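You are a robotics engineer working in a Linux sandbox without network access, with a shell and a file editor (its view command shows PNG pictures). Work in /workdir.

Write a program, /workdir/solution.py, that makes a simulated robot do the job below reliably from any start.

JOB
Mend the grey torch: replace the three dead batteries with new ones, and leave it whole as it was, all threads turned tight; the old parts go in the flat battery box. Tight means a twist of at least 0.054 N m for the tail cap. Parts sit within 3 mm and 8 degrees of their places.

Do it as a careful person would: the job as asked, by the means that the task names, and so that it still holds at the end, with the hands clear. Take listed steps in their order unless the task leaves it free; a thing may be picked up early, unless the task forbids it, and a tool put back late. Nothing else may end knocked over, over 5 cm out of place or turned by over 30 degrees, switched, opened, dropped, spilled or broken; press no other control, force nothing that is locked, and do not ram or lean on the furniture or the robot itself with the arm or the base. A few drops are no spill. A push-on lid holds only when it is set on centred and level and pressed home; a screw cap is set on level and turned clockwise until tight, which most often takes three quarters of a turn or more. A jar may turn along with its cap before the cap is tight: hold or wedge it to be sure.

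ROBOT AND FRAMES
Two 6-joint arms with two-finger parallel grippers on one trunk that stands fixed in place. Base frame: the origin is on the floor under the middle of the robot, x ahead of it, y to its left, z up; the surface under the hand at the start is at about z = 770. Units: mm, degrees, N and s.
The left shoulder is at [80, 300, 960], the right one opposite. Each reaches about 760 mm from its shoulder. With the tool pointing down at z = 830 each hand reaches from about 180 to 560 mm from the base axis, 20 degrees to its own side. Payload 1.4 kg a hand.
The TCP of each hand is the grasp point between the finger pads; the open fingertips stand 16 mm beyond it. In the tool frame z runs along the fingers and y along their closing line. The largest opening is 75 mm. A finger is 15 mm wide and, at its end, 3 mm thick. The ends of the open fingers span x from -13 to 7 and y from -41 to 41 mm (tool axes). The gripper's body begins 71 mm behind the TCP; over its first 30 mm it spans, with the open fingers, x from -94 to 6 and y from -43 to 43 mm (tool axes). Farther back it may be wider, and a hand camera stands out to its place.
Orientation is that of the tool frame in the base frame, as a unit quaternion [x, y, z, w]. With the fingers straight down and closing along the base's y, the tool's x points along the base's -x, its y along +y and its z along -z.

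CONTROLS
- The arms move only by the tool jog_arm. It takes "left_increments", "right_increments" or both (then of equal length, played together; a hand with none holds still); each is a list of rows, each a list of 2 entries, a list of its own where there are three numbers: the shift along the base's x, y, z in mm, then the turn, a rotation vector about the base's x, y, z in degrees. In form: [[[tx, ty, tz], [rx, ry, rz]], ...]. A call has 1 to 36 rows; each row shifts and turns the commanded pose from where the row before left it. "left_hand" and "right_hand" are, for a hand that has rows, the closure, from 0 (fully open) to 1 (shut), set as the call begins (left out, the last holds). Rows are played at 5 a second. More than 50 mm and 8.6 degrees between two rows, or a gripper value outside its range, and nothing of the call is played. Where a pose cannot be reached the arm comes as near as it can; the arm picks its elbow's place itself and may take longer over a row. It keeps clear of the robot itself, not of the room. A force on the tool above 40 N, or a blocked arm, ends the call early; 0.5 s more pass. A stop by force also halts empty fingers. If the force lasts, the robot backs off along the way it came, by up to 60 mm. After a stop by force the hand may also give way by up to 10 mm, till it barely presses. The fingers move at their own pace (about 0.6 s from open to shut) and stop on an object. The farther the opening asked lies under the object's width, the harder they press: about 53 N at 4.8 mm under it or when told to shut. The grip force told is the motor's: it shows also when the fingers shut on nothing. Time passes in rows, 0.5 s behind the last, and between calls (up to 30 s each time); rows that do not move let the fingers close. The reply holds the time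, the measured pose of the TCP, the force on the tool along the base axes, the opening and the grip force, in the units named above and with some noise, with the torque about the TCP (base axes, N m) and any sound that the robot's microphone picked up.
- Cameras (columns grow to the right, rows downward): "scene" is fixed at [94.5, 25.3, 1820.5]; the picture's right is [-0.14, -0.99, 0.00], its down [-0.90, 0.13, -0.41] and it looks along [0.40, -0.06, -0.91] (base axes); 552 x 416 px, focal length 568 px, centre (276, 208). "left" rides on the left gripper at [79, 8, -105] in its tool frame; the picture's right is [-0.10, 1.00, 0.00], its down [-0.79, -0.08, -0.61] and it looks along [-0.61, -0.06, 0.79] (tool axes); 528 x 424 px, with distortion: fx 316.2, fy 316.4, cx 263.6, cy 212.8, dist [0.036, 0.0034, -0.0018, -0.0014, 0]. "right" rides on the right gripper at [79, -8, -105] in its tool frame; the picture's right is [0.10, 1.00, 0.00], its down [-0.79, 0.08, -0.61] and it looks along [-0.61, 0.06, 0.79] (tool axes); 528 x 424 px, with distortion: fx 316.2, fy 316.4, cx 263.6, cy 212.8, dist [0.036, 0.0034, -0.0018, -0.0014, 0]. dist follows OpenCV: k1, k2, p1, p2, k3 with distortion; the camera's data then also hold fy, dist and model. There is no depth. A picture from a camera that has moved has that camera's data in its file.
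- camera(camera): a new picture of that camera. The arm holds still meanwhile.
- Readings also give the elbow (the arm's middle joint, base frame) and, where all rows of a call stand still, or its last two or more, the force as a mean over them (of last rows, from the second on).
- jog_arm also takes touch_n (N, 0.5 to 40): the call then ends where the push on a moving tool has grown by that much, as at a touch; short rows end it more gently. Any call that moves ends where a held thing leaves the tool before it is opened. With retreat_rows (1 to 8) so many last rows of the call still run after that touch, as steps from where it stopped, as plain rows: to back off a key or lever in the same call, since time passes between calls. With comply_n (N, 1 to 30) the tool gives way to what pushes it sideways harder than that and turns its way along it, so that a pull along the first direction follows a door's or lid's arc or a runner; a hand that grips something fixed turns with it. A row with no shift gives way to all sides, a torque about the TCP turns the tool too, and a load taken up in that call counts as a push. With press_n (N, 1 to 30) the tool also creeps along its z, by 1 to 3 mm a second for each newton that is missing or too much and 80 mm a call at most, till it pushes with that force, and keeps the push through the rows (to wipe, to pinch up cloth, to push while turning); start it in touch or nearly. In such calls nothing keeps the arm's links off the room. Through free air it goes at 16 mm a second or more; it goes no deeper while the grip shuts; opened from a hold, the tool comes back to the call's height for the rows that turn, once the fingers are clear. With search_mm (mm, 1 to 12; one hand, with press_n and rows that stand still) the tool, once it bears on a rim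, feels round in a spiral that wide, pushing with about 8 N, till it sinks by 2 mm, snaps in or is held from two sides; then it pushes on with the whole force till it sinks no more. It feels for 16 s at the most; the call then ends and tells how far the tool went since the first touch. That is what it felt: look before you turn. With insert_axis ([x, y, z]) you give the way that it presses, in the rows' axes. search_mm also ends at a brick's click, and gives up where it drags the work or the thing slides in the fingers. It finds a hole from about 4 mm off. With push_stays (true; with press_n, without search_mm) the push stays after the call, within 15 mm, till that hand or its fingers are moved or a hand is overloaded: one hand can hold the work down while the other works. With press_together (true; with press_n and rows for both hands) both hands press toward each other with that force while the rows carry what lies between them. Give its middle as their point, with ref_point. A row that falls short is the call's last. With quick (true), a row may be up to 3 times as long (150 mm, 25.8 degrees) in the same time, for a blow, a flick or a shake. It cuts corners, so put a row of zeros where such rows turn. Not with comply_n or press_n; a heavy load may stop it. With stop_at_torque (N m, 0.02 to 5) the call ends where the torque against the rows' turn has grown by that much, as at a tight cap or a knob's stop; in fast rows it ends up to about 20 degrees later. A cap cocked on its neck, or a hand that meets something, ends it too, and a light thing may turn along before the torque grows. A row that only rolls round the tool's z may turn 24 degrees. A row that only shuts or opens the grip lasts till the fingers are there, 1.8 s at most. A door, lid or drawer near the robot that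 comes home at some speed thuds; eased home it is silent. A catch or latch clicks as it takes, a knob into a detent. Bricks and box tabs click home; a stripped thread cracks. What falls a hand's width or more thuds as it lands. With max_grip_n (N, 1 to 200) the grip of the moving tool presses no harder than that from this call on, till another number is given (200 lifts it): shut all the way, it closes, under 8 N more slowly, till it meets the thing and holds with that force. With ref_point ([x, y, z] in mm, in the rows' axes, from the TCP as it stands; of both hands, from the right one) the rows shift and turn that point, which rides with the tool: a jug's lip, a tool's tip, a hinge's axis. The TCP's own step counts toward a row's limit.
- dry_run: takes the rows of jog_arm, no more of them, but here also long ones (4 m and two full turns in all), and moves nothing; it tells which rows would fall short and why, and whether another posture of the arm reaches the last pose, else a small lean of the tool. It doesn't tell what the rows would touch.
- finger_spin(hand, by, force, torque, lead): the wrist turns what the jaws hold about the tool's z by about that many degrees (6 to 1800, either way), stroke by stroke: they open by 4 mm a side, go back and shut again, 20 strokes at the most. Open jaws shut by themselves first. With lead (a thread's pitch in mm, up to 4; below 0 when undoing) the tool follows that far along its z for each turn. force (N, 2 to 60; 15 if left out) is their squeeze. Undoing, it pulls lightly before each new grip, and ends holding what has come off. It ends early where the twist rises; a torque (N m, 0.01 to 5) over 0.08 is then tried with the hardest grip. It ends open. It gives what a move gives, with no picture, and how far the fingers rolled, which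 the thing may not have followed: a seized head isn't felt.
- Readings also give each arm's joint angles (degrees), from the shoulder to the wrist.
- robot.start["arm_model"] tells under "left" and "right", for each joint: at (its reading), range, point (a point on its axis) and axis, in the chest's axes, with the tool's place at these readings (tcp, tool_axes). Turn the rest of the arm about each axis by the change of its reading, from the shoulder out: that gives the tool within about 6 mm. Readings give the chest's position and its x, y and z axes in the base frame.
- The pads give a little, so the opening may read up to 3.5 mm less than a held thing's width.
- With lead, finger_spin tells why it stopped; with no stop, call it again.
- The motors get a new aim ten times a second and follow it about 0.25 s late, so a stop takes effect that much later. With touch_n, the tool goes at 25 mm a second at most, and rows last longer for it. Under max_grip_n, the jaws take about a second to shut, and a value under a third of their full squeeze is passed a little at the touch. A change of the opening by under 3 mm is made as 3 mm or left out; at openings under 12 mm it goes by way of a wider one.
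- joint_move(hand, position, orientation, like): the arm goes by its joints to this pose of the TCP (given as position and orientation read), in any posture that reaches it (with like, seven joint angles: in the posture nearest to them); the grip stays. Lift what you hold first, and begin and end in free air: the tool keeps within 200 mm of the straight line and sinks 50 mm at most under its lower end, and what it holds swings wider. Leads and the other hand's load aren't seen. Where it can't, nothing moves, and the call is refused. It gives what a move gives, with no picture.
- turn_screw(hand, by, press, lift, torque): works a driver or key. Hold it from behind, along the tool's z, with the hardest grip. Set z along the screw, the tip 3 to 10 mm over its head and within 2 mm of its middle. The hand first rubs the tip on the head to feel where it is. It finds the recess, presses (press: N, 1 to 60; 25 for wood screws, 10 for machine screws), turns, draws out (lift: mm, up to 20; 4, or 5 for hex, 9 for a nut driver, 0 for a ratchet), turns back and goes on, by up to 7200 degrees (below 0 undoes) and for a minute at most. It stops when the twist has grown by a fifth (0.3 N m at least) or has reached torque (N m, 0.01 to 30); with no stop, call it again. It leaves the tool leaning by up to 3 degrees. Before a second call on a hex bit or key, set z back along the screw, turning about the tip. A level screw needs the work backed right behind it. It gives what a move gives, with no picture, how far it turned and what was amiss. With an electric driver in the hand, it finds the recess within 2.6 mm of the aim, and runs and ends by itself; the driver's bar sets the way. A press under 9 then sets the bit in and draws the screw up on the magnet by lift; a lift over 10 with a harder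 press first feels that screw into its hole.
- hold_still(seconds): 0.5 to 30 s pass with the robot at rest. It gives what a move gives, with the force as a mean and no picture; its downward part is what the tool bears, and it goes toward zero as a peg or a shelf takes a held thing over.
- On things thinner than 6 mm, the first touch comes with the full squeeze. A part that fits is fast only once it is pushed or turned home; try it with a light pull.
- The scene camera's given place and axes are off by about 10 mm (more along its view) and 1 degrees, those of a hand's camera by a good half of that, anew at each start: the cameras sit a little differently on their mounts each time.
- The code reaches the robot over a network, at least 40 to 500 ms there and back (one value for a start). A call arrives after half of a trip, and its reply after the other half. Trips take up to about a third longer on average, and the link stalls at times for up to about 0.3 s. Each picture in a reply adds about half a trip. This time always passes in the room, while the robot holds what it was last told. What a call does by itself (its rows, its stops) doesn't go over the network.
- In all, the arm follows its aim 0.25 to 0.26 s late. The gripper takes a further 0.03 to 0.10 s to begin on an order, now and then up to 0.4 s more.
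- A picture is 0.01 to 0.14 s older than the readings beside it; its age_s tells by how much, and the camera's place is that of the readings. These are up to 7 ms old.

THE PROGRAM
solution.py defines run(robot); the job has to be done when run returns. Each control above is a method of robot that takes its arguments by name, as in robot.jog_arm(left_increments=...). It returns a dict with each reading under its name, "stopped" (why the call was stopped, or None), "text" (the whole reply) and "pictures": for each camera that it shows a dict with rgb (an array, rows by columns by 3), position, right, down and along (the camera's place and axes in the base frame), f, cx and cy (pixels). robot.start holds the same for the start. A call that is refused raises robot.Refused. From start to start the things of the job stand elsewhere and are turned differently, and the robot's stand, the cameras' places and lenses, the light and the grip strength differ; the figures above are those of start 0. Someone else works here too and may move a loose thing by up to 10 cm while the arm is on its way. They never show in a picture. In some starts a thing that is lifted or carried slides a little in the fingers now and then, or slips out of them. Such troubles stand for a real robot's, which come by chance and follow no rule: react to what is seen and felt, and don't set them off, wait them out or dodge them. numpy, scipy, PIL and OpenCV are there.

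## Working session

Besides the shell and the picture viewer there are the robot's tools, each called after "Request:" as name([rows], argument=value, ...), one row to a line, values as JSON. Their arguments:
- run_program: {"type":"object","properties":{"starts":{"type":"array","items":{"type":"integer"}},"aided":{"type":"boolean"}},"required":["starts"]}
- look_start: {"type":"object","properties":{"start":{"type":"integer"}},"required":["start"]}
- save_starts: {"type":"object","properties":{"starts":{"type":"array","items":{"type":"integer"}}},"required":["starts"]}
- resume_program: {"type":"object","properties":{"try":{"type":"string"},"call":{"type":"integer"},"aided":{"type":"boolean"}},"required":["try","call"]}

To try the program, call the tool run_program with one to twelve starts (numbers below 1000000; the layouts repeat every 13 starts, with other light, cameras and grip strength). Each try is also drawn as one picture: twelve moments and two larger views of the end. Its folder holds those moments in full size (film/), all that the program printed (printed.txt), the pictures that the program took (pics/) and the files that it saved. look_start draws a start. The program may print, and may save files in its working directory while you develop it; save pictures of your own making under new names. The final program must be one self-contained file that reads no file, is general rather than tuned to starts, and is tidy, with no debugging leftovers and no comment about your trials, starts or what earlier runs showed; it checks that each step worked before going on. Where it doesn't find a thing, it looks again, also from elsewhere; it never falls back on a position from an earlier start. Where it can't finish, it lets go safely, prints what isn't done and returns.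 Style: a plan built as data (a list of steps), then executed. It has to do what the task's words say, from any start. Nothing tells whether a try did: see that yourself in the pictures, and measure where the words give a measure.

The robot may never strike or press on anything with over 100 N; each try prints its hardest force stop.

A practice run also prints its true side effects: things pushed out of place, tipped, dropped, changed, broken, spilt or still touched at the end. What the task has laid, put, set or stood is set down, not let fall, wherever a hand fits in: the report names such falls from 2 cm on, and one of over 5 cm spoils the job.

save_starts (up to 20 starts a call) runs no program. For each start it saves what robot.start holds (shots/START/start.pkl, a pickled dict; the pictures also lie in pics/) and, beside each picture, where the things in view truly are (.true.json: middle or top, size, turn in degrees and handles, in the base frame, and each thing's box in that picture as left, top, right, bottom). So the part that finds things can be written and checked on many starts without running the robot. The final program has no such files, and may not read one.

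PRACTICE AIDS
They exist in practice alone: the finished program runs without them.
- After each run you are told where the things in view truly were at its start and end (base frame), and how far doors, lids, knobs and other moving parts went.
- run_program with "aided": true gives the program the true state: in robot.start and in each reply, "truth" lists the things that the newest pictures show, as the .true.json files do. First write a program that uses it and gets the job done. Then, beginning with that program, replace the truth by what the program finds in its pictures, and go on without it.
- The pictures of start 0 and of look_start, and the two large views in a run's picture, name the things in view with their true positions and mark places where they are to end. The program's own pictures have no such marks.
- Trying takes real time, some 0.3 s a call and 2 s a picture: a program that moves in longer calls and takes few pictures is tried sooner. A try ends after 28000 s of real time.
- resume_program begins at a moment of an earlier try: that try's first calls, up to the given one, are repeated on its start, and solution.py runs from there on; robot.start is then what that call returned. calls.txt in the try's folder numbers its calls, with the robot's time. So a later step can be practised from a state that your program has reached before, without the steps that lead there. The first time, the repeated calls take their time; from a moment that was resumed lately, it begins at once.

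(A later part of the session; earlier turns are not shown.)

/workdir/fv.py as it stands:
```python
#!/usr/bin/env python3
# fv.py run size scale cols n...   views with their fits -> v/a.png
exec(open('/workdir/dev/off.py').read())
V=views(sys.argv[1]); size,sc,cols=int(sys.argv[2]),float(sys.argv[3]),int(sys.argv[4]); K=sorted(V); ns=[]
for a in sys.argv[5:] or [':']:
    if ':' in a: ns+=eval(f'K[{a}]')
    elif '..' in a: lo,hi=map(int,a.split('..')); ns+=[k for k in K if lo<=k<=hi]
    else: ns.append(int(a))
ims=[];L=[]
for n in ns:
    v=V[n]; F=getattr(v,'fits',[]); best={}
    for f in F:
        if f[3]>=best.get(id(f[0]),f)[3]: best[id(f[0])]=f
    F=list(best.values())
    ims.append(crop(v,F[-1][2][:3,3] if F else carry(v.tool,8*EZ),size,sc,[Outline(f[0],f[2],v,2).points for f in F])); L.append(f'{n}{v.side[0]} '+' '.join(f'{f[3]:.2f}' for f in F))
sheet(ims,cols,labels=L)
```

Request:
run_program(starts=[52,53,54,55,57,60,61,62,63,64], aided=true)

```text
start 52: the program ran to its end; ended at 2077 s after 1425 calls; force stops 0; side effects: none; picture: runs/049_start52/film.png
truly, at the start (base frame, mm): torch middle [439.0, -51.0, 822.0], turned -120.0 degrees; new white battery middle [485.0, 164.0, 798.0], turned 160.0 degrees; new white battery middle [493.0, 120.0, 798.0], turned 160.0 degrees; new white battery middle [501.0, 76.0, 798.0], turned 160.0 degrees; tail cap middle [439.0, -51.0, 867.0], turned -120.0 degrees; flat battery box top [659.0, -355.0, 773.0], turned -75.0 degrees; drive gear middle [410.0, -305.0, 792.0], turned -90.0 degrees; storage cell middle [425.0, -253.0, 789.0], turned -90.0 degrees; middle gear middle [410.0, -370.0, 786.0], turned -90.0 degrees; storage cell middle [505.0, -253.0, 789.0],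 turned -90.0 degrees; small gear middle [515.0, -305.0, 788.0], turned -90.0 degrees; dynamo middle [515.0, -370.0, 791.0], turned -90.0 degrees; upper case middle [405.0, -505.0, 792.0], turned -90.0 degrees; assembly board middle [455.0, -505.0, 779.0], turned -90.0 degrees; battery stand middle [511.0, 123.0, 781.0], turned -80.0 degrees; lower case middle [515.0, -505.0, 796.0], turned -90.0 degrees
truly, at the end (base frame, mm): torch middle [437.0, -51.0, 822.0], turned -130.0 degrees; tail cap middle [437.0, -51.0, 867.0], turned 69.0 degrees; dead battery middle [668.0, -394.0, 784.0], turned -167.0 degrees; dead battery middle [687.0, -366.0, 779.0], turned -77.0 degrees; flat battery box top [656.0, -357.0, 773.0], turned -76.0 degrees; drive gear middle [410.0, -305.0, 792.0], turned -90.0 degrees; middle gear middle [410.0, -370.0, 786.0], turned -90.0 degrees; storage cell middle [425.0, -253.0, 789.0], turned -90.0 degrees; upper case middle [405.0, -505.0, 792.0], turned -90.0 degrees; storage cell middle [505.0, -253.0, 789.0], turned -90.0 degrees; small gear middle [515.0, -305.0, 788.0], turned -90.0 degrees; dynamo middle [515.0, -370.0, 791.0], turned -90.0 degrees; assembly board middle [455.0, -505.0, 779.0], turned -90.0 degrees; grey torch button middle [437.0, -51.0, 875.0], slid to -0.0 (shut 0.0, open 2.0); lower case middle [515.0, -505.0, 796.0], turned -90.0 degrees; battery stand middle [511.0, 124.0, 781.0], turned -80.0 degrees
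truly, parts that move: grey torch zoom head slides from 0 (shut) to 14 (open) mm: 0 at the start, 0 to 0.3 on the way, 0.3 at the end; grey torch button slides from 0 (shut) to 2 (open) mm: -0 at the start, -0 to -0 on the way, -0 at the end; grey torch carrier third contact spring slides from 0 (shut) to 3 (open) mm: 1.2 at the start, -0 to 2 on the way, 1.2 at the end; grey torch carrier first contact spring slides from 0 (shut) to 3 (open) mm: 1.5 at the start, -0 to 2.1 on the way, 1.2 at the end; grey torch carrier second contact spring slides from 0 (shut) to 3 (open) mm: 1.5 at the start, -0 to 2.1 on the way, 1.6 at the end; test key slides from 0 (shut) to 2 (open) mm: -0 at the start, -0 to -0 on the way, -0 at the end; tester contact spring slides from 0 (shut) to 3 (open) mm: -0 at the start, -0 to -0 on the way, -0 at the end

start 53: the program ran to its end; ended at 2365 s after 1290 calls; force stops 0; side effects: cell old was pushed out of place; cell old was pushed out of place; picture: runs/049_start53/film.png
truly, at the start (base frame, mm): torch middle [342.0, 147.0, 822.0], turned -41.0 degrees; new white battery middle [408.0, 299.0, 798.0], turned 150.0 degrees; new white battery middle [409.0, 254.0, 798.0], turned 150.0 degrees; new white battery middle [410.0, 209.0, 798.0], turned 150.0 degrees; tail cap middle [342.0, 147.0, 867.0], turned -41.0 degrees; flat battery box top [557.0, -197.0, 773.0], turned -70.0 degrees; lower case middle [415.0, -355.0, 796.0], turned -90.0 degrees; battery stand middle [427.0, 254.0, 781.0], turned -89.0 degrees; dynamo middle [415.0, -220.0, 791.0], turned -90.0 degrees; assembly board middle [355.0, -355.0, 779.0], turned -90.0 degrees; upper case middle [305.0, -355.0, 792.0], turned -90.0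 degrees; middle gear middle [310.0, -220.0, 786.0], turned -90.0 degrees; small gear middle [415.0, -155.0, 788.0], turned -90.0 degrees; untested alkaline battery middle [539.0, -317.0, 779.0], turned 157.0 degrees; test battery box middle [542.0, -330.0, 791.0], turned -95.0 degrees; untested alkaline battery middle [550.0, -295.0, 779.0], turned -3.0 degrees
truly, at the end (base frame, mm): torch middle [343.0, 149.0, 823.0], turned 130.0 degrees; tail cap middle [343.0, 149.0, 868.0], turned -48.0 degrees; dead battery middle [566.0, -236.0, 779.0], turned -158.0 degrees; dead battery middle [590.0, -203.0, 779.0], turned 111.0 degrees; flat battery box top [556.0, -198.0, 773.0], turned -68.0 degrees; upper case middle [305.0, -355.0, 792.0], turned -90.0 degrees; grey torch button middle [343.0, 149.0, 875.0], slid to -0.0 (shut 0.0, open 2.0); assembly board middle [355.0, -355.0, 779.0], turned -90.0 degrees; middle gear middle [310.0, -220.0, 786.0], turned -90.0 degrees; lower case middle [415.0, -355.0, 796.0], turned -90.0 degrees; dynamo middle [415.0, -220.0, 791.0], turned -90.0 degrees; battery stand middle [429.0, 253.0, 781.0], turned -88.0 degrees; drive gear middle [310.0, -155.0, 792.0], turned -90.0 degrees; grey torch zoom head middle [343.0, 149.0, 786.0], slid to 0.6 (shut 0.0, open 14.0); lamp board middle [415.0, -490.0, 794.0], turned -90.0 degrees; small gear middle [415.0, -155.0, 788.0], turned -90.0 degrees
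truly, parts that move: grey torch zoom head slides from 0 (shut) to 14 (open) mm: 0 at the start, 0 to 0.6 on the way, 0.6 at the end; grey torch button slides from 0 (shut) to 2 (open) mm: -0 at the start, -0 to -0 on the way, -0 at the end; grey torch carrier first contact spring slides from 0 (shut) to 3 (open) mm: 1.2 at the start, -0 to 1.9 on the way, 1.8 at the end; grey torch carrier second contact spring slides from 0 (shut) to 3 (open) mm: 1.5 at the start, -0 to 2.2 on the way, 1.2 at the end; grey torch carrier third contact spring slides from 0 (shut) to 3 (open) mm: 1.5 at the start, -0 to 1.6 on the way, 1.2 at the end; test key slides from 0 (shut) to 2 (open) mm: -0 at the start, -0 to -0 on the way, -0 at the end; tester contact spring slides from 0 (shut) to 3 (open) mm: -0 at the start, -0 to -0 on the way, -0 at the end

start 54: the program ran to its end; ended at 1393 s after 794 calls; force stops 0; side effects: tc dead is still touched; tc dead is still touched; picture: runs/049_start54/film.png
truly, at the start (base frame, mm): torch middle [351.0, 87.0, 822.0], turned -59.0 degrees; new white battery middle [325.0, 300.0, 798.0], turned 153.0 degrees; new white battery middle [328.0, 255.0, 798.0], turned 153.0 degrees; new white battery middle [330.0, 210.0, 798.0], turned 153.0 degrees; tail cap middle [351.0, 87.0, 867.0], turned -59.0 degrees; lower case middle [365.0, -355.0, 796.0], turned -90.0 degrees; battery stand middle [346.0, 256.0, 781.0], turned -87.0 degrees; dynamo middle [365.0, -220.0, 791.0], turned -90.0 degrees; untested alkaline battery middle [489.0, -317.0, 779.0], turned 157.0 degrees; test battery box middle [492.0, -330.0, 791.0], turned -95.0 degrees; untested alkaline battery middle [500.0, -295.0, 779.0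], turned -3.0 degrees; untested alkaline battery middle [492.0, -356.0, 779.0], turned 17.0 degrees; assembly board middle [305.0, -355.0, 779.0], turned -90.0 degrees; small gear middle [365.0, -155.0, 788.0], turned -90.0 degrees; flat battery box middle [498.0, -178.0, 791.0], turned -59.0 degrees; rechargeable battery middle [528.0, -441.0, 779.0], turned -38.0 degrees
truly, at the end (base frame, mm): torch middle [295.0, 108.0, 786.0], turned -94.0 degrees; new white battery middle [326.0, 300.0, 798.0], turned 155.0 degrees; new white battery middle [344.0, 56.0, 775.0], turned -11.0 degrees; tail cap middle [309.0, 421.0, 779.0], turned -111.0 degrees; dead battery middle [256.0, 12.0, 952.0], turned -163.0 degrees; dead battery middle [260.0, 7.0, 960.0], turned -160.0 degrees; flat battery box top [498.0, -178.0, 773.0], turned -59.0 degrees; grey torch zoom head middle [259.0, 110.0, 786.0], slid to 0.1 (shut 0.0, open 14.0); storage cell middle [275.0, -103.0, 789.0], turned -90.0 degrees; storage cell middle [355.0, -103.0, 789.0], turned -90.0 degrees; drive gear middle [260.0, -155.0, 792.0], turned -90.0 degrees; small gear middle [365.0, -155.0, 788.0], turned -90.0 degrees; middle gear middle [260.0, -220.0, 786.0], turned -90.0 degrees; dynamo middle [365.0, -220.0, 791.0], turned -90.0 degrees; battery stand middle [346.0, 256.0, 781.0], turned -86.0 degrees; torch leaflet middle [554.0, 122.0, 903.0], turned -89.0 degrees
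truly, parts that move: grey torch button slides from 0 (shut) to 2 (open) mm: -0 at the start, -0 to -0 on the way, -0 at the end; grey torch zoom head slides from 0 (shut) to 14 (open) mm: 0 at the start, 0 to 0.1 on the way, 0.1 at the end; tester contact spring slides from 0 (shut) to 3 (open) mm: -0 at the start, -0 to -0 on the way, -0 at the end; grey torch carrier first contact spring slides from 0 (shut) to 3 (open) mm: 1.2 at the start, -0 to 1.5 on the way, -0 at the end; grey torch carrier second contact spring slides from 0 (shut) to 3 (open) mm: 1.5 at the start, -0 to 1.8 on the way, 1.2 at the end; grey torch carrier third contact spring slides from 0 (shut) to 3 (open) mm: 1.2 at the start, 1.2 to 1.5 on the way, 1.2 at the end

start 55: the program ran to its end; ended at 1936 s after 1188 calls; force stops 0; side effects: none; picture: runs/049_start55/film.png
truly, at the start (base frame, mm): torch middle [316.0, 228.0, 822.0], turned -39.0 degrees; new white battery middle [387.0, 355.0, 798.0], turned 149.0 degrees; new white battery middle [386.0, 310.0, 798.0], turned 149.0 degrees; new white battery middle [386.0, 265.0, 798.0], turned 149.0 degrees; tail cap middle [316.0, 228.0, 867.0], turned -39.0 degrees; lower case middle [415.0, -305.0, 796.0], turned -90.0 degrees; battery stand middle [404.0, 310.0, 781.0], turned -91.0 degrees; grey torch button middle [316.0, 228.0, 875.0], slid to -0.0 (shut 0.0, open 2.0); assembly board middle [355.0, -305.0, 779.0], turned -90.0 degrees; upper case middle [305.0, -305.0, 792.0], turned -90.0 degrees; grey torch zoom head middle [316.0, 228.0, 786.0], slid to 0.0 (shut 0.0, open 14.0); dynamo middle [415.0, -170.0, 791.0], turned -90.0 degrees; lamp board middle [415.0, -440.0, 794.0], turned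 -90.0 degrees; test battery box middle [542.0, -280.0, 791.0], turned -95.0 degrees; untested alkaline battery middle [542.0, -306.0, 779.0], turned 17.0 degrees; untested alkaline battery middle [539.0, -267.0, 779.0], turned 157.0 degrees
truly, at the end (base frame, mm): torch middle [315.0, 229.0, 822.0], turned 32.0 degrees; tail cap middle [315.0, 229.0, 867.0], turned -159.0 degrees; grey torch button middle [315.0, 229.0, 875.0], slid to -0.0 (shut 0.0, open 2.0); upper case middle [305.0, -305.0, 792.0], turned -90.0 degrees; assembly board middle [355.0, -305.0, 779.0], turned -90.0 degrees; grey torch zoom head middle [315.0, 229.0, 786.0], slid to 0.4 (shut 0.0, open 14.0); battery stand middle [407.0, 310.0, 781.0], turned -90.0 degrees; lower case middle [415.0, -305.0, 796.0], turned -90.0 degrees; lamp board middle [415.0, -440.0, 794.0], turned -90.0 degrees; middle gear middle [310.0, -170.0, 786.0], turned -90.0 degrees; winding crank middle [305.0, -472.0, 790.0], turned -90.0 degrees; dynamo middle [415.0, -170.0, 791.0], turned -90.0 degrees; front lens middle [415.0, -500.0, 794.0], turned -90.0 degrees; drive gear middle [310.0, -105.0, 792.0], turned -90.0 degrees; test battery box middle [542.0, -280.0, 791.0], turned -95.0 degrees; untested alkaline battery middle [542.0, -306.0, 779.0], turned 17.0 degrees
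truly, parts that move: grey torch button slides from 0 (shut) to 2 (open) mm: -0 at the start, -0 to -0 on the way, -0 at the end; grey torch zoom head slides from 0 (shut) to 14 (open) mm: 0 at the start, 0 to 0.4 on the way, 0.4 at the end; grey torch carrier second contact spring slides from 0 (shut) to 3 (open) mm: 1.2 at the start, -0 to 2.1 on the way, 1.5 at the end; grey torch carrier third contact spring slides from 0 (shut) to 3 (open) mm: 1.2 at the start, -0 to 2.2 on the way, 1.3 at the end; test key slides from 0 (shut) to 2 (open) mm: -0 at the start, -0 to -0 on the way, -0 at the end; grey torch carrier first contact spring slides from 0 (shut) to 3 (open) mm: 1.2 at the start, -0 to 2 on the way, 1.2 at the end; tester contact spring slides from 0 (shut) to 3 (open) mm: -0 at the start, -0 to -0 on the way, -0 at the end

start 57: the program ran to its end; ended at 533 s after 320 calls; force stops 0; side effects: none; picture: runs/049_start57/film.png
truly, at the start (base frame, mm): torch middle [366.0, 173.0, 822.0], turned -62.0 degrees; new white battery middle [423.0, 131.0, 798.0], turned 154.0 degrees; new white battery middle [426.0, 86.0, 798.0], turned 154.0 degrees; new white battery middle [429.0, 41.0, 798.0], turned 154.0 degrees; tail cap middle [366.0, 173.0, 867.0], turned -62.0 degrees; flat battery box top [597.0, -340.0, 773.0], turned -89.0 degrees; drive gear middle [360.0, -305.0, 792.0], turned -90.0 degrees; storage cell middle [375.0, -253.0, 789.0], turned -90.0 degrees; small gear middle [465.0, -305.0, 788.0], turned -90.0 degrees; storage cell middle [455.0, -253.0, 789.0], turned -90.0 degrees; middle gear middle [360.0, -370.0, 786.0], turned -90.0 degrees; grey torch button middle [366.0, 173.0, 875.0], slid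 to -0.0 (shut 0.0, open 2.0); dynamo middle [465.0, -370.0, 791.0], turned -90.0 degrees; grey torch zoom head middle [366.0, 173.0, 786.0], slid to 0.0 (shut 0.0, open 14.0); flat alkaline battery middle [598.0, -340.0, 800.0], turned -139.0 degrees; upper case middle [355.0, -505.0, 792.0], turned -90.0 degrees
truly, at the end (base frame, mm): battery carrier middle [546.0, 37.0, 782.0], turned 1.0 degrees; torch middle [396.0, -173.0, 786.0], turned -94.0 degrees; new white battery middle [422.0, 131.0, 798.0], turned 143.0 degrees; new white battery middle [426.0, 86.0, 798.0], turned 153.0 degrees; new white battery middle [429.0, 41.0, 798.0], turned 153.0 degrees; tail cap middle [389.0, 421.0, 779.0], turned 53.0 degrees; dead battery middle [541.0, 39.0, 776.0], turned 92.0 degrees; dead battery middle [545.0, 36.0, 788.0], turned -88.0 degrees; flat battery box top [597.0, -340.0, 773.0], turned -89.0 degrees; grey torch zoom head middle [432.0, -176.0, 786.0], slid to 0.0 (shut 0.0, open 14.0); storage cell middle [375.0, -253.0, 789.0], turned -90.0 degrees; storage cell middle [455.0, -253.0, 789.0], turned -90.0 degrees; drive gear middle [360.0, -305.0, 792.0], turned -90.0 degrees; small gear middle [465.0, -305.0, 788.0], turned -90.0 degrees; battery stand middle [444.0, 87.0, 781.0], turned -86.0 degrees; grey torch carrier third contact spring middle [545.0, 59.0, 789.0], slid to 1.3 (shut 0.0, open 3.0)
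truly, parts that move: grey torch button slides from 0 (shut) to 2 (open) mm: -0 at the start, -0 to -0 on the way, -0 at the end; grey torch zoom head slides from 0 (shut) to 14 (open) mm: 0 at the start, 0 to 0.1 on the way, 0 at the end; grey torch carrier third contact spring slides from 0 (shut) to 3 (open) mm: 1.2 at the start, 1.2 to 1.3 on the way, 1.3 at the end

start 60: the program ran to its end; ended at 1707 s after 984 calls; force stops 0; side effects: torch is still touched; picture: runs/049_start60/film.png
truly, at the start (base frame, mm): torch middle [289.0, 167.0, 822.0], turned -109.0 degrees; new white battery middle [367.0, 214.0, 798.0], turned 139.0 degrees; new white battery middle [358.0, 169.0, 798.0], turned 139.0 degrees; new white battery middle [350.0, 125.0, 798.0], turned 139.0 degrees; tail cap middle [289.0, 167.0, 867.0], turned -109.0 degrees; flat battery box top [521.0, -308.0, 773.0], turned -81.0 degrees; dynamo middle [365.0, -320.0, 791.0], turned -90.0 degrees; small gear middle [365.0, -255.0, 788.0], turned -90.0 degrees; storage cell middle [355.0, -203.0, 789.0], turned -90.0 degrees; flat alkaline battery middle [522.0, -308.0, 800.0], turned -131.0 degrees; flat alkaline battery middle [522.0, -308.0, 789.0], turned 72.0 degrees; flat battery box middle [521.0, -308.0, 791.0], turned -81.0 degrees; flat zinc carbon battery middle [521.0, -308.0, 779.0], turned -111.0 degrees; middle gear middle [260.0, -320.0, 786.0], turned -90.0 degrees; drive gear middle [260.0, -255.0, 792.0], turned -90.0 degrees; battery stand middle [376.0, 166.0, 781.0], turned -100.0 degrees
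truly, at the end (base frame, mm): battery carrier middle [337.0, -67.0, 906.0], turned -147.0 degrees; torch middle [339.0, -71.0, 896.0], turned -13.0 degrees; tail cap middle [331.0, -52.0, 938.0], turned -18.0 degrees; dead battery middle [365.0, -38.0, 775.0], turned -180.0 degrees; dead battery middle [376.0, 19.0, 775.0], turned 0.0 degrees; dead battery middle [290.0, 61.0, 775.0], turned -26.0 degrees; grey torch button middle [330.0, -49.0, 945.0], slid to -0.0 (shut 0.0, open 2.0); grey torch zoom head middle [345.0, -86.0, 864.0], slid to 0.3 (shut 0.0, open 14.0); storage cell middle [355.0, -203.0, 789.0], turned -90.0 degrees; storage cell middle [275.0, -203.0, 789.0], turned -90.0 degrees; small gear middle [365.0, -255.0, 788.0], turned -90.0 degrees; drive gear middle [260.0, -255.0, 792.0], turned -90.0 degrees; torch leaflet middle [549.0, 52.0, 903.0], turned -92.0 degrees; battery stand middle [377.0, 166.0, 781.0], turned -101.0 degrees; dynamo middle [365.0, -320.0, 791.0], turned -90.0 degrees; middle gear middle [260.0, -320.0, 786.0], turned -90.0 degrees
truly, parts that move: grey torch button slides from 0 (shut) to 2 (open) mm: -0 at the start, -0 to -0 on the way, -0 at the end; grey torch zoom head slides from 0 (shut) to 14 (open) mm: 0 at the start, 0 to 0.3 on the way, 0.3 at the end; grey torch carrier first contact spring slides from 0 (shut) to 3 (open) mm: 1.2 at the start, -0 to 2.3 on the way, 1.1 at the end; grey torch carrier second contact spring slides from 0 (shut) to 3 (open) mm: 1.2 at the start, -0 to 1.5 on the way, 1.2 at the end; grey torch carrier third contact spring slides from 0 (shut) to 3 (open) mm: 1.5 at the start, -0 to 2.2 on the way, 1.1 at the end

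start 61: the program ran to its end; ended at 1889 s after 1202 calls; force stops 0; side effects: none; picture: runs/049_start61/film.png
truly, at the start (base frame, mm): torch middle [437.0, -102.0, 822.0], turned -75.0 degrees; new white battery middle [355.0, 121.0, 798.0], turned 145.0 degrees; new white battery middle [351.0, 76.0, 798.0], turned 145.0 degrees; new white battery middle [348.0, 31.0, 798.0], turned 145.0 degrees; tail cap middle [437.0, -102.0, 867.0], turned -75.0 degrees; small gear middle [365.0, -305.0, 788.0], turned -90.0 degrees; storage cell middle [355.0, -253.0, 789.0], turned -90.0 degrees; dynamo middle [365.0, -370.0, 791.0], turned -90.0 degrees; flat alkaline battery middle [510.0, -355.0, 800.0], turned -139.0 degrees; flat alkaline battery middle [510.0, -355.0, 789.0], turned 64.0 degrees; flat battery box middle [509.0, -355.0, 791.0], turned -89.0 degrees; storage cell middle [275.0, -253.0, 789.0], turned -90.0 degrees; flat zinc carbon battery middle [510.0, -355.0, 779.0], turned -120.0 degrees; drive gear middle [260.0, -305.0, 792.0], turned -90.0 degrees; middle gear middle [260.0, -370.0, 786.0], turned -90.0 degrees; untested alkaline battery middle [500.0, -445.0, 779.0], turned -3.0 degrees
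truly, at the end (base frame, mm): torch middle [430.0, -101.0, 822.0], turned -90.0 degrees; tail cap middle [430.0, -101.0, 867.0], turned 95.0 degrees; dead battery middle [530.0, -372.0, 779.0], turned 92.0 degrees; dead battery middle [502.0, -323.0, 779.0], turned 16.0 degrees; dead battery middle [499.0, -387.0, 779.0], turned -172.0 degrees; flat battery box top [507.0, -357.0, 773.0], turned -87.0 degrees; drive gear middle [260.0, -305.0, 792.0], turned -90.0 degrees; storage cell middle [275.0, -253.0, 789.0], turned -90.0 degrees; middle gear middle [260.0, -370.0, 786.0], turned -90.0 degrees; small gear middle [365.0, -305.0, 788.0], turned -90.0 degrees; storage cell middle [355.0, -253.0, 789.0], turned -90.0 degrees; dynamo middle [365.0, -370.0, 791.0], turned -90.0 degrees; upper case middle [255.0, -505.0, 792.0], turned -90.0 degrees; assembly board middle [305.0, -505.0, 779.0], turned -90.0 degrees; lower case middle [365.0, -505.0, 796.0], turned -90.0 degrees; flat alkaline battery middle [507.0, -357.0, 800.0], turned -137.0 degrees
truly, parts that move: grey torch button slides from 0 (shut) to 2 (open) mm: -0 at the start, -0 to -0 on the way, -0 at the end; grey torch zoom head slides from 0 (shut) to 14 (open) mm: 0 at the start, 0 to 0.5 on the way, 0.1 at the end; grey torch carrier second contact spring slides from 0 (shut) to 3 (open) mm: 1.2 at the start, -0 to 2.2 on the way, 1.5 at the end; grey torch carrier third contact spring slides from 0 (shut) to 3 (open) mm: 1.4 at the start, -0 to 2 on the way, 1.2 at the end; grey torch carrier first contact spring slides from 0 (shut) to 3 (open) mm: 1.2 at the start, -0 to 2.3 on the way, 1.2 at the end; test key slides from 0 (shut) to 2 (open) mm: -0 at the start, -0 to -0 on the way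, -0 at the end; tester contact spring slides from 0 (shut) to 3 (open) mm: -0 at the start, -0 to -0 on the way, -0 at the end

start 62: the program ran to its end; ended at 1908 s after 1287 calls; force stops 0; side effects: none; picture: runs/049_start62/film.png
truly, at the start (base frame, mm): torch middle [355.0, 210.0, 822.0], turned -110.0 degrees; new white battery middle [420.0, 257.0, 798.0], turned 177.0 degrees; new white battery middle [440.0, 217.0, 798.0], turned 177.0 degrees; new white battery middle [461.0, 177.0, 798.0], turned 177.0 degrees; tail cap middle [355.0, 210.0, 867.0], turned -110.0 degrees; flat battery box top [586.0, -192.0, 773.0], turned -81.0 degrees; grey torch button middle [355.0, 210.0, 875.0], slid to -0.0 (shut 0.0, open 2.0); upper case middle [355.0, -355.0, 792.0], turned -90.0 degrees; assembly board middle [405.0, -355.0, 779.0], turned -90.0 degrees; lower case middle [465.0, -355.0, 796.0], turned -90.0 degrees; middle gear middle [360.0, -220.0, 786.0], turned -90.0 degrees; grey torch zoom head middle [355.0, 210.0, 786.0], slid to 0.0 (shut 0.0, open 14.0); battery stand middle [457.0, 225.0, 781.0], turned -63.0 degrees; dynamo middle [465.0, -220.0, 791.0], turned -90.0 degrees; drive gear middle [360.0, -155.0, 792.0], turned -90.0 degrees; small gear middle [465.0, -155.0, 788.0], turned -90.0 degrees
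truly, at the end (base frame, mm): torch middle [356.0, 213.0, 822.0], turned -29.0 degrees; tail cap middle [356.0, 213.0, 867.0], turned 144.0 degrees; dead battery middle [616.0, -205.0, 779.0], turned 101.0 degrees; flat battery box top [583.0, -191.0, 773.0], turned -79.0 degrees; grey torch button middle [356.0, 213.0, 875.0], slid to -0.0 (shut 0.0, open 2.0); upper case middle [355.0, -355.0, 792.0], turned -90.0 degrees; grey torch zoom head middle [356.0, 213.0, 786.0], slid to 0.5 (shut 0.0, open 14.0); middle gear middle [360.0, -220.0, 786.0], turned -90.0 degrees; assembly board middle [405.0, -355.0, 779.0], turned -90.0 degrees; battery stand middle [458.0, 227.0, 781.0], turned -63.0 degrees; lower case middle [465.0, -355.0, 796.0], turned -90.0 degrees; drive gear middle [360.0, -155.0, 792.0], turned -90.0 degrees; dynamo middle [465.0, -220.0, 791.0], turned -90.0 degrees; winding crank middle [355.0, -522.0, 790.0], turned -90.0 degrees; storage cell middle [375.0, -103.0, 789.0], turned -90.0 degrees; lamp board middle [465.0, -490.0, 794.0], turned -90.0 degrees
truly, parts that move: grey torch button slides from 0 (shut) to 2 (open) mm: -0 at the start, -0 to -0 on the way, -0 at the end; grey torch zoom head slides from 0 (shut) to 14 (open) mm: 0 at the start, 0 to 0.5 on the way, 0.5 at the end; grey torch carrier third contact spring slides from 0 (shut) to 3 (open) mm: 1.2 at the start, -0 to 2.1 on the way, 1.5 at the end; grey torch carrier first contact spring slides from 0 (shut) to 3 (open) mm: 1.2 at the start, -0 to 2.2 on the way, 1.2 at the end; grey torch carrier second contact spring slides from 0 (shut) to 3 (open) mm: 1.5 at the start, -0 to 2.3 on the way, 1.6 at the end; test key slides from 0 (shut) to 2 (open) mm: -0 at the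 start, -0 to -0 on the way, -0 at the end; tester contact spring slides from 0 (shut) to 3 (open) mm: -0 at the start, -0 to -0 on the way, -0 at the end

start 63: the program ran to its end; ended at 1937 s after 1278 calls; force stops 0; side effects: torch carrier is still touched; tc cell is still touched; picture: runs/049_start63/film.png
truly, at the start (base frame, mm): torch middle [263.0, 151.0, 822.0], turned -61.0 degrees; new white battery middle [371.0, 320.0, 798.0], turned 150.0 degrees; new white battery middle [372.0, 275.0, 798.0], turned 150.0 degrees; new white battery middle [372.0, 230.0, 798.0], turned 150.0 degrees; tail cap middle [263.0, 151.0, 867.0], turned -61.0 degrees; flat battery box top [505.0, -161.0, 773.0], turned -85.0 degrees; lower case middle [365.0, -305.0, 796.0], turned -90.0 degrees; battery stand middle [390.0, 275.0, 781.0], turned -90.0 degrees; test battery box middle [492.0, -280.0, 791.0], turned -95.0 degrees; untested alkaline battery middle [492.0, -306.0, 779.0], turned 17.0 degrees; assembly board middle [305.0, -305.0, 779.0], turned -90.0 degrees; untested alkaline battery middle [489.0, -267.0, 779.0], turned 157.0 degrees; untested alkaline battery middle [500.0, -245.0, 779.0], turned -3.0 degrees; lamp board middle [365.0, -440.0, 794.0], turned -90.0 degrees; upper case middle [255.0, -305.0, 792.0], turned -90.0 degrees; dynamo middle [365.0, -170.0, 791.0], turned -90.0 degrees
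truly, at the end (base frame, mm): battery carrier middle [357.0, 35.0, 859.0], turned -68.0 degrees; torch middle [303.0, 36.0, 786.0], turned 90.0 degrees; new white battery middle [324.0, 53.0, 881.0], turned -156.0 degrees; new white battery middle [358.0, 28.0, 861.0], turned -162.0 degrees; tail cap middle [297.0, 419.0, 779.0], turned -177.0 degrees; dead battery middle [297.0, 172.0, 775.0], turned -43.0 degrees; dead battery middle [374.0, 130.0, 775.0], turned 9.0 degrees; dead battery middle [290.0, 106.0, 775.0], turned 154.0 degrees; flat battery box top [505.0, -161.0, 773.0], turned -85.0 degrees; grey torch carrier first contact spring middle [380.0, 35.0, 855.0], slid to 1.2 (shut 0.0, open 3.0); grey torch carrier third contact spring middle [376.0, 46.0, 859.0], slid to -0.0 (shut 0.0, open 3.0); grey torch zoom head middle [339.0, 36.0, 786.0], slid to 0.1 (shut 0.0, open 14.0); storage cell middle [355.0, -53.0, 789.0], turned -90.0 degrees; storage cell middle [275.0, -53.0, 789.0], turned -90.0 degrees; small gear middle [365.0, -105.0, 788.0], turned -90.0 degrees; dynamo middle [365.0, -170.0, 791.0], turned -90.0 degrees
truly, parts that move: grey torch button slides from 0 (shut) to 2 (open) mm: -0 at the start, -0 to -0 on the way, -0 at the end; grey torch zoom head slides from 0 (shut) to 14 (open) mm: 0 at the start, 0 to 0.1 on the way, 0.1 at the end; tester contact spring slides from 0 (shut) to 3 (open) mm: -0 at the start, -0 to -0 on the way, -0 at the end; grey torch carrier first contact spring slides from 0 (shut) to 3 (open) mm: 1.2 at the start, -0 to 2.2 on the way, 1.2 at the end; grey torch carrier second contact spring slides from 0 (shut) to 3 (open) mm: 1.5 at the start, -0 to 2.2 on the way, 1.2 at the end; grey torch carrier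 third contact spring slides from 0 (shut) to 3 (open) mm: 1.2 at the start, -0 to 2.1 on the way, -0 at the end

start 64: the program ran to its end; ended at 2097 s after 1255 calls; force stops 0; side effects: none; picture: runs/049_start64/film.png
truly, at the start (base frame, mm): torch middle [395.0, -94.0, 822.0], turned -40.0 degrees; new white battery middle [349.0, 178.0, 798.0], turned 145.0 degrees; new white battery middle [346.0, 133.0, 798.0], turned 145.0 degrees; tail cap middle [395.0, -94.0, 867.0], turned -40.0 degrees; dynamo middle [365.0, -320.0, 791.0], turned -90.0 degrees; small gear middle [365.0, -255.0, 788.0], turned -90.0 degrees; storage cell middle [355.0, -203.0, 789.0], turned -90.0 degrees; flat alkaline battery middle [515.0, -302.0, 800.0], turned -124.0 degrees; flat alkaline battery middle [514.0, -301.0, 789.0], turned 79.0 degrees; flat battery box middle [514.0, -301.0, 791.0], turned -74.0 degrees; flat zinc carbon battery middle [514.0, -301.0, 779.0], turned -105.0 degrees; middle gear middle [260.0, -320.0, 786.0], turned -90.0 degrees; drive gear middle [260.0, -255.0, 792.0], turned -90.0 degrees; untested alkaline battery middle [500.0, -395.0, 779.0], turned -3.0 degrees; storage cell middle [275.0, -203.0, 789.0], turned -90.0 degrees; untested alkaline battery middle [489.0, -417.0, 779.0], turned 157.0 degrees
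truly, at the end (base frame, mm): battery carrier middle [265.0, -99.0, 784.0], turned -85.0 degrees; torch middle [280.0, -98.0, 785.0], turned 96.0 degrees; tail cap middle [316.0, 415.0, 779.0], turned 150.0 degrees; dead battery middle [287.0, 219.0, 775.0], turned -123.0 degrees; dead battery middle [286.0, 24.0, 775.0], turned 144.0 degrees; dead battery middle [374.0, -11.0, 775.0], turned -180.0 degrees; grey torch zoom head middle [317.0, -95.0, 786.0], slid to 0.4 (shut 0.0, open 14.0); storage cell middle [275.0, -203.0, 789.0], turned -90.0 degrees; storage cell middle [355.0, -203.0, 789.0], turned -90.0 degrees; drive gear middle [260.0, -255.0, 792.0], turned -90.0 degrees; small gear middle [365.0, -255.0, 788.0], turned -90.0 degrees; grey torch button middle [316.0, 415.0, 787.0], slid to -0.0 (shut 0.0, open 2.0); middle gear middle [260.0, -320.0, 786.0], turned -90.0 degrees; dynamo middle [365.0, -320.0, 791.0], turned -90.0 degrees; battery stand middle [364.0, 132.0, 781.0], turned -95.0 degrees; torch leaflet middle [539.0, 3.0, 903.0], turned -88.0 degrees
truly, parts that move: grey torch button slides from 0 (shut) to 2 (open) mm: -0 at the start, -0 to -0 on the way, -0 at the end; grey torch zoom head slides from 0 (shut) to 14 (open) mm: 0 at the start, 0 to 0.7 on the way, 0.4 at the end; grey torch carrier third contact spring slides from 0 (shut) to 3 (open) mm: 1.1 at the start, -0 to 2.1 on the way, 1.2 at the end; grey torch carrier second contact spring slides from 0 (shut) to 3 (open) mm: 1.5 at the start, -0 to 2.3 on the way, 1.4 at the end; grey torch carrier first contact spring slides from 0 (shut) to 3 (open) mm: 1.2 at the start, -0 to 1.9 on the way, 1.2 at the end
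```

```bash
cd /workdir; for d in runs/049_start*; do echo "## $d $(grep '== mark' $d/log.txt | tail -2 | head -1 | cut -c8-60)"; grep -E -A1 "^[a-z][a-z 0-9]*: " $d/log.txt | grep -v '^--' | paste - - | sed -E "s/'//g; s/\s+/ /g; s/carry_out, //" | cut -c1-190 | head -12; done
```

```text
## runs/049_start52  1425 t=2077 take the hands clear 09:19 376 MB
pull out dead cell 1: the right hand cannot reach that far TROUBLE 262 [pull_cell, present_slot, hold, hand_over, close_in, travel, solve]
pull out dead cell 3: the left hand got no proper hold of the dead cell TROUBLE 784 [pull_cell, grip]
put in new cell 3: a new cell does not go into its slot TROUBLE 935 [put_in_cell, seat_cell]
box dead cell 1: the dead cell is not where it should be TROUBLE 1274 [box_cell, hold, pick, close_in, measure]
## runs/049_start53  1290 t=2365 take the hands clear 09:35 375 MB
pull out dead cell 1: stopped in row 15 (left hand): the held thing left the tool; the commanded pose is now the measured one TROUBLE 245 [pull_cell, present_slot, hold, put_down, set_down, 
pull out dead cell 1: the right hand finds no free way TROUBLE 257 [recover, find, find, scan, look_at, make_way, travel]
pull out dead cell 1: there is no room or reach to pick up the carrier TROUBLE 313 [pull_cell, present_slot, hold, pick, choose]
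pull out dead cell 2: stopped in row 5 (left hand): the held thing left the tool; the commanded pose is now the measured one TROUBLE 574 [pull_cell, comes_free, press, play]
put in new cell 2: stopped in row 1 (left hand): the held thing left the tool; the commanded pose is now the measured one TROUBLE 682 [put_in_cell, seat_cell, feel_in, press, play]
box dead cell 1: the dead cell is not where it should be TROUBLE 1141 [box_cell, hold, pick, close_in, measure]
## runs/049_start54  561 t=1009 fetch new cell 2 08:26 333 MB
pull out dead cell 2: stopped in row 5 (left hand): the held thing left the tool; the commanded pose is now the measured one TROUBLE 484 [pull_cell, comes_free, press, play]
put in new cell 2: stopped in row 4 (left hand): the held thing left the tool; the commanded pose is now the measured one TROUBLE 596 [put_in_cell, seat_cell, feel_in, press, play]
put in new cell 2: the new cell is not where it should be TROUBLE 634 [put_in_cell]
put in new cell 2: the carrier is not where it should be TROUBLE 667 [put_in_cell, seat_cell, hold, bring_near, put_down, set_down, measure]
put in new cell 2: the carrier is not where it should be TROUBLE 715 [put_in_cell, seat_cell, present_slot, hold, hand_over, close_in, measure]
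put in new cell 2: the carrier is not where it should be TROUBLE 738 [put_in_cell, seat_cell, present_slot, hold, hand_over, close_in, measure]
put in new cell 2: the carrier is not where it should be TROUBLE 753 [put_in_cell, seat_cell, present_slot, hold, hand_over, close_in, measure]
put in new cell 2: the carrier is not where it should be TROUBLE 769 [put_in_cell, seat_cell, present_slot, hold, hand_over, close_in, measure]
put in new cell 2: the right hand got no proper hold of the carrier TROUBLE 792 [put_in_cell, seat_cell, present_slot, hold, hand_over, grip]
## runs/049_start55  1188 t=1936 take the hands clear 09:11 375 MB
## runs/049_start57  253 t=442 take out the carrier 08:01 252 MB
take the torch: stopped in row 9 (left hand): the held thing left the tool; the commanded pose is now the measured one TROUBLE 93 [take_torch, pick, go, follow, play]
pull out dead cell 1: stopped in row 24 (left hand): the held thing left the tool; the commanded pose is now the measured one TROUBLE 254 [pull_cell, present_slot, hold, put_down, set_down, 
pull out dead cell 1: there is no room or reach to pick up the carrier TROUBLE 290 [pull_cell, present_slot, hold, pick, choose]
pull out dead cell 1: there is no room or reach to pick up the carrier TROUBLE 295 [pull_cell, present_slot, hold, pick, choose]
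pull out dead cell 1: there is no room or reach to pick up the carrier TROUBLE 300 [pull_cell, present_slot, hold, pick, choose]
pull out dead cell 1: there is no room or reach to pick up the carrier TROUBLE 305 [pull_cell, present_slot, hold, pick, choose]
pull out dead cell 1: there is no room or reach to pick up the carrier TROUBLE 310 [pull_cell, present_slot, hold, pick, choose]
pull out dead cell 1: there is no room or reach to pick up the carrier TROUBLE 315 [pull_cell, present_slot, hold, pick, choose]
pull out dead cell 1: there is no room or reach to pick up the carrier TROUBLE 320 [pull_cell, present_slot, hold, pick, choose]
## runs/049_start60  873 t=1531 put the carrier back 08:46 276 MB
pull out dead cell 2: stopped in row 5 (left hand): the held thing left the tool; the commanded pose is now the measured one TROUBLE 486 [pull_cell, comes_free, press, play]
screw the tail cap tight: there is no room or reach to turn the cap TROUBLE 954 [screw_cap, turn_tight, strokes, present_tail, meet, choose]
screw the tail cap tight: there is no room or reach to turn the cap TROUBLE 959 [screw_cap, turn_tight, strokes, present_tail, meet, choose]
screw the tail cap tight: there is no room or reach to turn the cap TROUBLE 964 [screw_cap, turn_tight, strokes, present_tail, meet, choose]
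screw the tail cap tight: there is no room or reach to turn the cap TROUBLE 968 [screw_cap, turn_tight, strokes, present_tail, meet, choose]
screw the tail cap tight: there is no room or reach to turn the cap TROUBLE 972 [screw_cap, turn_tight, strokes, present_tail, meet, choose]
screw the tail cap tight: there is no room or reach to turn the cap TROUBLE 976 [screw_cap, turn_tight, strokes, present_tail, meet, choose]
screw the tail cap tight: there is no room or reach to turn the cap TROUBLE 980 [screw_cap, turn_tight, strokes, present_tail, meet, choose]
screw the tail cap tight: there is no room or reach to turn the cap TROUBLE 984 [screw_cap, turn_tight, strokes, present_tail, meet, choose]
## runs/049_start61  1202 t=1889 take the hands clear 09:13 379 MB
pull out dead cell 3: the left hand got no proper hold of the dead cell TROUBLE 685 [pull_cell, grip]
## runs/049_start62  1287 t=1908 take the hands clear 09:16 374 MB
put the carrier back: stopped in row 8 (right hand): the held thing left the tool; the commanded pose is now the measured one TROUBLE 833 [put_carrier_back, insert_carrier, hold, pick, go, f
screw the tail cap tight: the tail cap has slid off the torchs mouth TROUBLE 951 [screw_cap, start_thread]
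box dead cell 2: the dead cell is not where it should be TROUBLE 1140 [box_cell, hold, pick, close_in, measure]
box dead cell 2: there is no room or reach to pick up the dead cell TROUBLE 1183 [box_cell, hold, pick, choose]
box dead cell 3: the dead cell is not where it should be TROUBLE 1222 [box_cell, hold, pick, close_in, measure]
## runs/049_start63  805 t=1352 fetch new cell 3 08:39 342 MB
put in new cell 3: a new cell does not go into its slot TROUBLE 880 [put_in_cell, seat_cell]
put in new cell 3: a new cell does not go into its slot TROUBLE 944 [put_in_cell, seat_cell]
put in new cell 3: a new cell does not go into its slot TROUBLE 998 [put_in_cell, seat_cell]
put in new cell 3: a new cell does not go into its slot TROUBLE 1055 [put_in_cell, seat_cell]
put in new cell 3: a new cell does not go into its slot TROUBLE 1109 [put_in_cell, seat_cell]
put in new cell 3: a new cell does not go into its slot TROUBLE 1167 [put_in_cell, seat_cell]
put in new cell 3: a new cell does not go into its slot TROUBLE 1226 [put_in_cell, seat_cell]
put in new cell 3: a new cell does not go into its slot TROUBLE 1276 [put_in_cell, seat_cell]
## runs/049_start64  912 t=1372 put in new cell 3 08:39 269 MB
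take the torch: the torch is not where it should be TROUBLE 88 [take_torch, pick, close_in, measure]
pull out dead cell 2: stopped in row 3 (left hand): the held thing left the tool; the commanded pose is now the measured one TROUBLE 517 [pull_cell, comes_free, press, play]
pull out dead cell 3: stopped in row 5 (left hand): the held thing left the tool; the commanded pose is now the measured one TROUBLE 763 [pull_cell, comes_free, press, play]
put the carrier back: the carrier is not where it should be TROUBLE 991 [put_carrier_back]
put the carrier back: the carrier is not where it should be TROUBLE 1031 [recover, find, find]
put the carrier back: the carrier is not where it should be TROUBLE 1069 [recover, find, find]
put the carrier back: the carrier is not where it should be TROUBLE 1106 [recover, find, find]
put the carrier back: the carrier is not where it should be TROUBLE 1143 [recover, find, find]
put the carrier back: the carrier is not where it should be TROUBLE 1178 [recover, find, find]
put the carrier back: the carrier is not where it should be TROUBLE 1215 [recover, find, find]
put the carrier back: there is no room or reach to pick up the carrier TROUBLE 1255 [put_carrier_back, insert_carrier, hold, pick, choose]
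```

```bash
cd /workdir
grep -h -A1 "^  contact" runs/049_start*/log.txt | grep -v '^--' | paste - - | cut -c1-120; grep -h -A1 "^  sunk" runs/049_start*/log.txt | grep -v '^--' | paste - - | cut -c1-120; sed -n '/mark.*put in new cell 3/,/TROUBLE 991/p' runs/049_start64/log.txt | tail -22 | cut -c1-150; ./fv.py 049_start64 130 3 3 980..991
```

```text
  contact 1092 3.4612513	    T rel battery carrier [-0.7  0.4 15.6]
  contact 1102 6.484019	    T rel battery carrier [-1.  -0.6 14.3]
  contact 958 4.373882	    T rel battery carrier [-0.5  0.5 13.6]
  contact 969 7.0513854	    T rel battery carrier [-0.9 -0.7 14.4]
  contact 876 1.367387	    T rel battery carrier [-1.3  1.  16.3]
  contact 885 3.8235474	    T rel battery carrier [-1.2 -0.6 15.7]
  contact 873 17.168856	    T rel battery carrier [-1.4  0.4 13.9]
  contact 910 7.581933	    T rel battery carrier [-0.9  0.9 16. ]
  contact 899 2.3240955	    T rel battery carrier [-1.2  0.9 15.8]
  contact 908 6.1522207	    T rel battery carrier [-0.8 -0.3 16.1]
  contact 981 0.76833105	    T rel battery carrier [-0.8 -0.  16.4]
  contact 991 0.09485333	    T rel battery carrier [-1.4  0.4 13.6]
  sunk 1088 [ 12.9  -0.9 -24.5]	    T rel battery carrier [-1.1 -1.8 43.3]
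  sunk 954 [ 13.3   0.  -27.6]	    T rel battery carrier [ 1.6  1.6 42.1]
  sunk 872 [ 15.2   0.2 -26.7]	    T rel battery carrier [-0.2  1.6 41.4]
  sunk 869 [ 15.2  -0.7 -25.8]	    T rel battery carrier [-0.2  1.5 43.9]
  sunk 906 [ 13.7   1.  -23.4]	    T rel battery carrier [ 1.   0.9 43.1]
  sunk 895 [ 12.9   1.5 -19.9]	    T rel battery carrier [-1.5 -1.4 49.4]
  sunk 977 [ 17.7  -2.6 -17.5]	    T rel battery carrier [-0.7  3.2 53.7]
  measure 959 l carrier [ 1.5  0.2 -0.5  2.6 -3.8  8.9] 0.96 turn 10+-7 err 1
  measure 959 l torch [-0.   0.  -0.   0.   0.1  0. ] 0.83
  measure 959 r carrier [-1.1  0.2 -1.7  0.4 -0.2 -0.2] 0.56 turn 0+-5 err 1
  measure 959 r torch [-0.   0.  -1.6  0.5  1.7  0.3] 0.63
  both [-2.1  3.7 14.4] [-2.5  5.  15. ] [-2.3  3.2 14.2] [-2.3  4.8 14.4]
  down 966 [ 7.4 -0.2  2.1]
  feel 968 0 4 [ 8.7  0.7 -3.8 -0.2 17.9 -0.4] 9.0 4.0
  feel 971 3 5 [ 16.5  -0.4 -11.6  -0.1  17.5  -0.8] 11.0 6.0
  feel 973 4 6 [ 20.3  -1.5 -17.1  -0.1  17.3  -0.8] 13.0 7.0
  ran 975 3 7 [ 20.2  -1.5 -18.9]
  sunk 977 [ 17.7  -2.6 -17.5]
    T rel battery carrier [-0.7  3.2 53.7]
  measure 981 r torch [ 1.9 -0.3 -0.4  3.6  6.7  0.2] 0.55
  contact 981 0.76833105
    T rel battery carrier [-0.8 -0.  16.4]
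  choose look into the torch [ 368.36 -114.29  859.23   92.74   37.16   11.33   20.34    0.39] 1.71
  measure 989 r torch [-0.1 -0.6 -0.5 -0.7  0.2 -0.2] 0.34
  measure 991 l torch [-0.3 -0.8 -6.2  7.7  1.7 -1.5] 0.32
  contact 991 0.09485333
    T rel battery carrier [-1.4  0.4 13.6]
put the carrier back: the carrier is not where it should be
  TROUBLE 991 ['carry_out', 'put_carrier_back']
```

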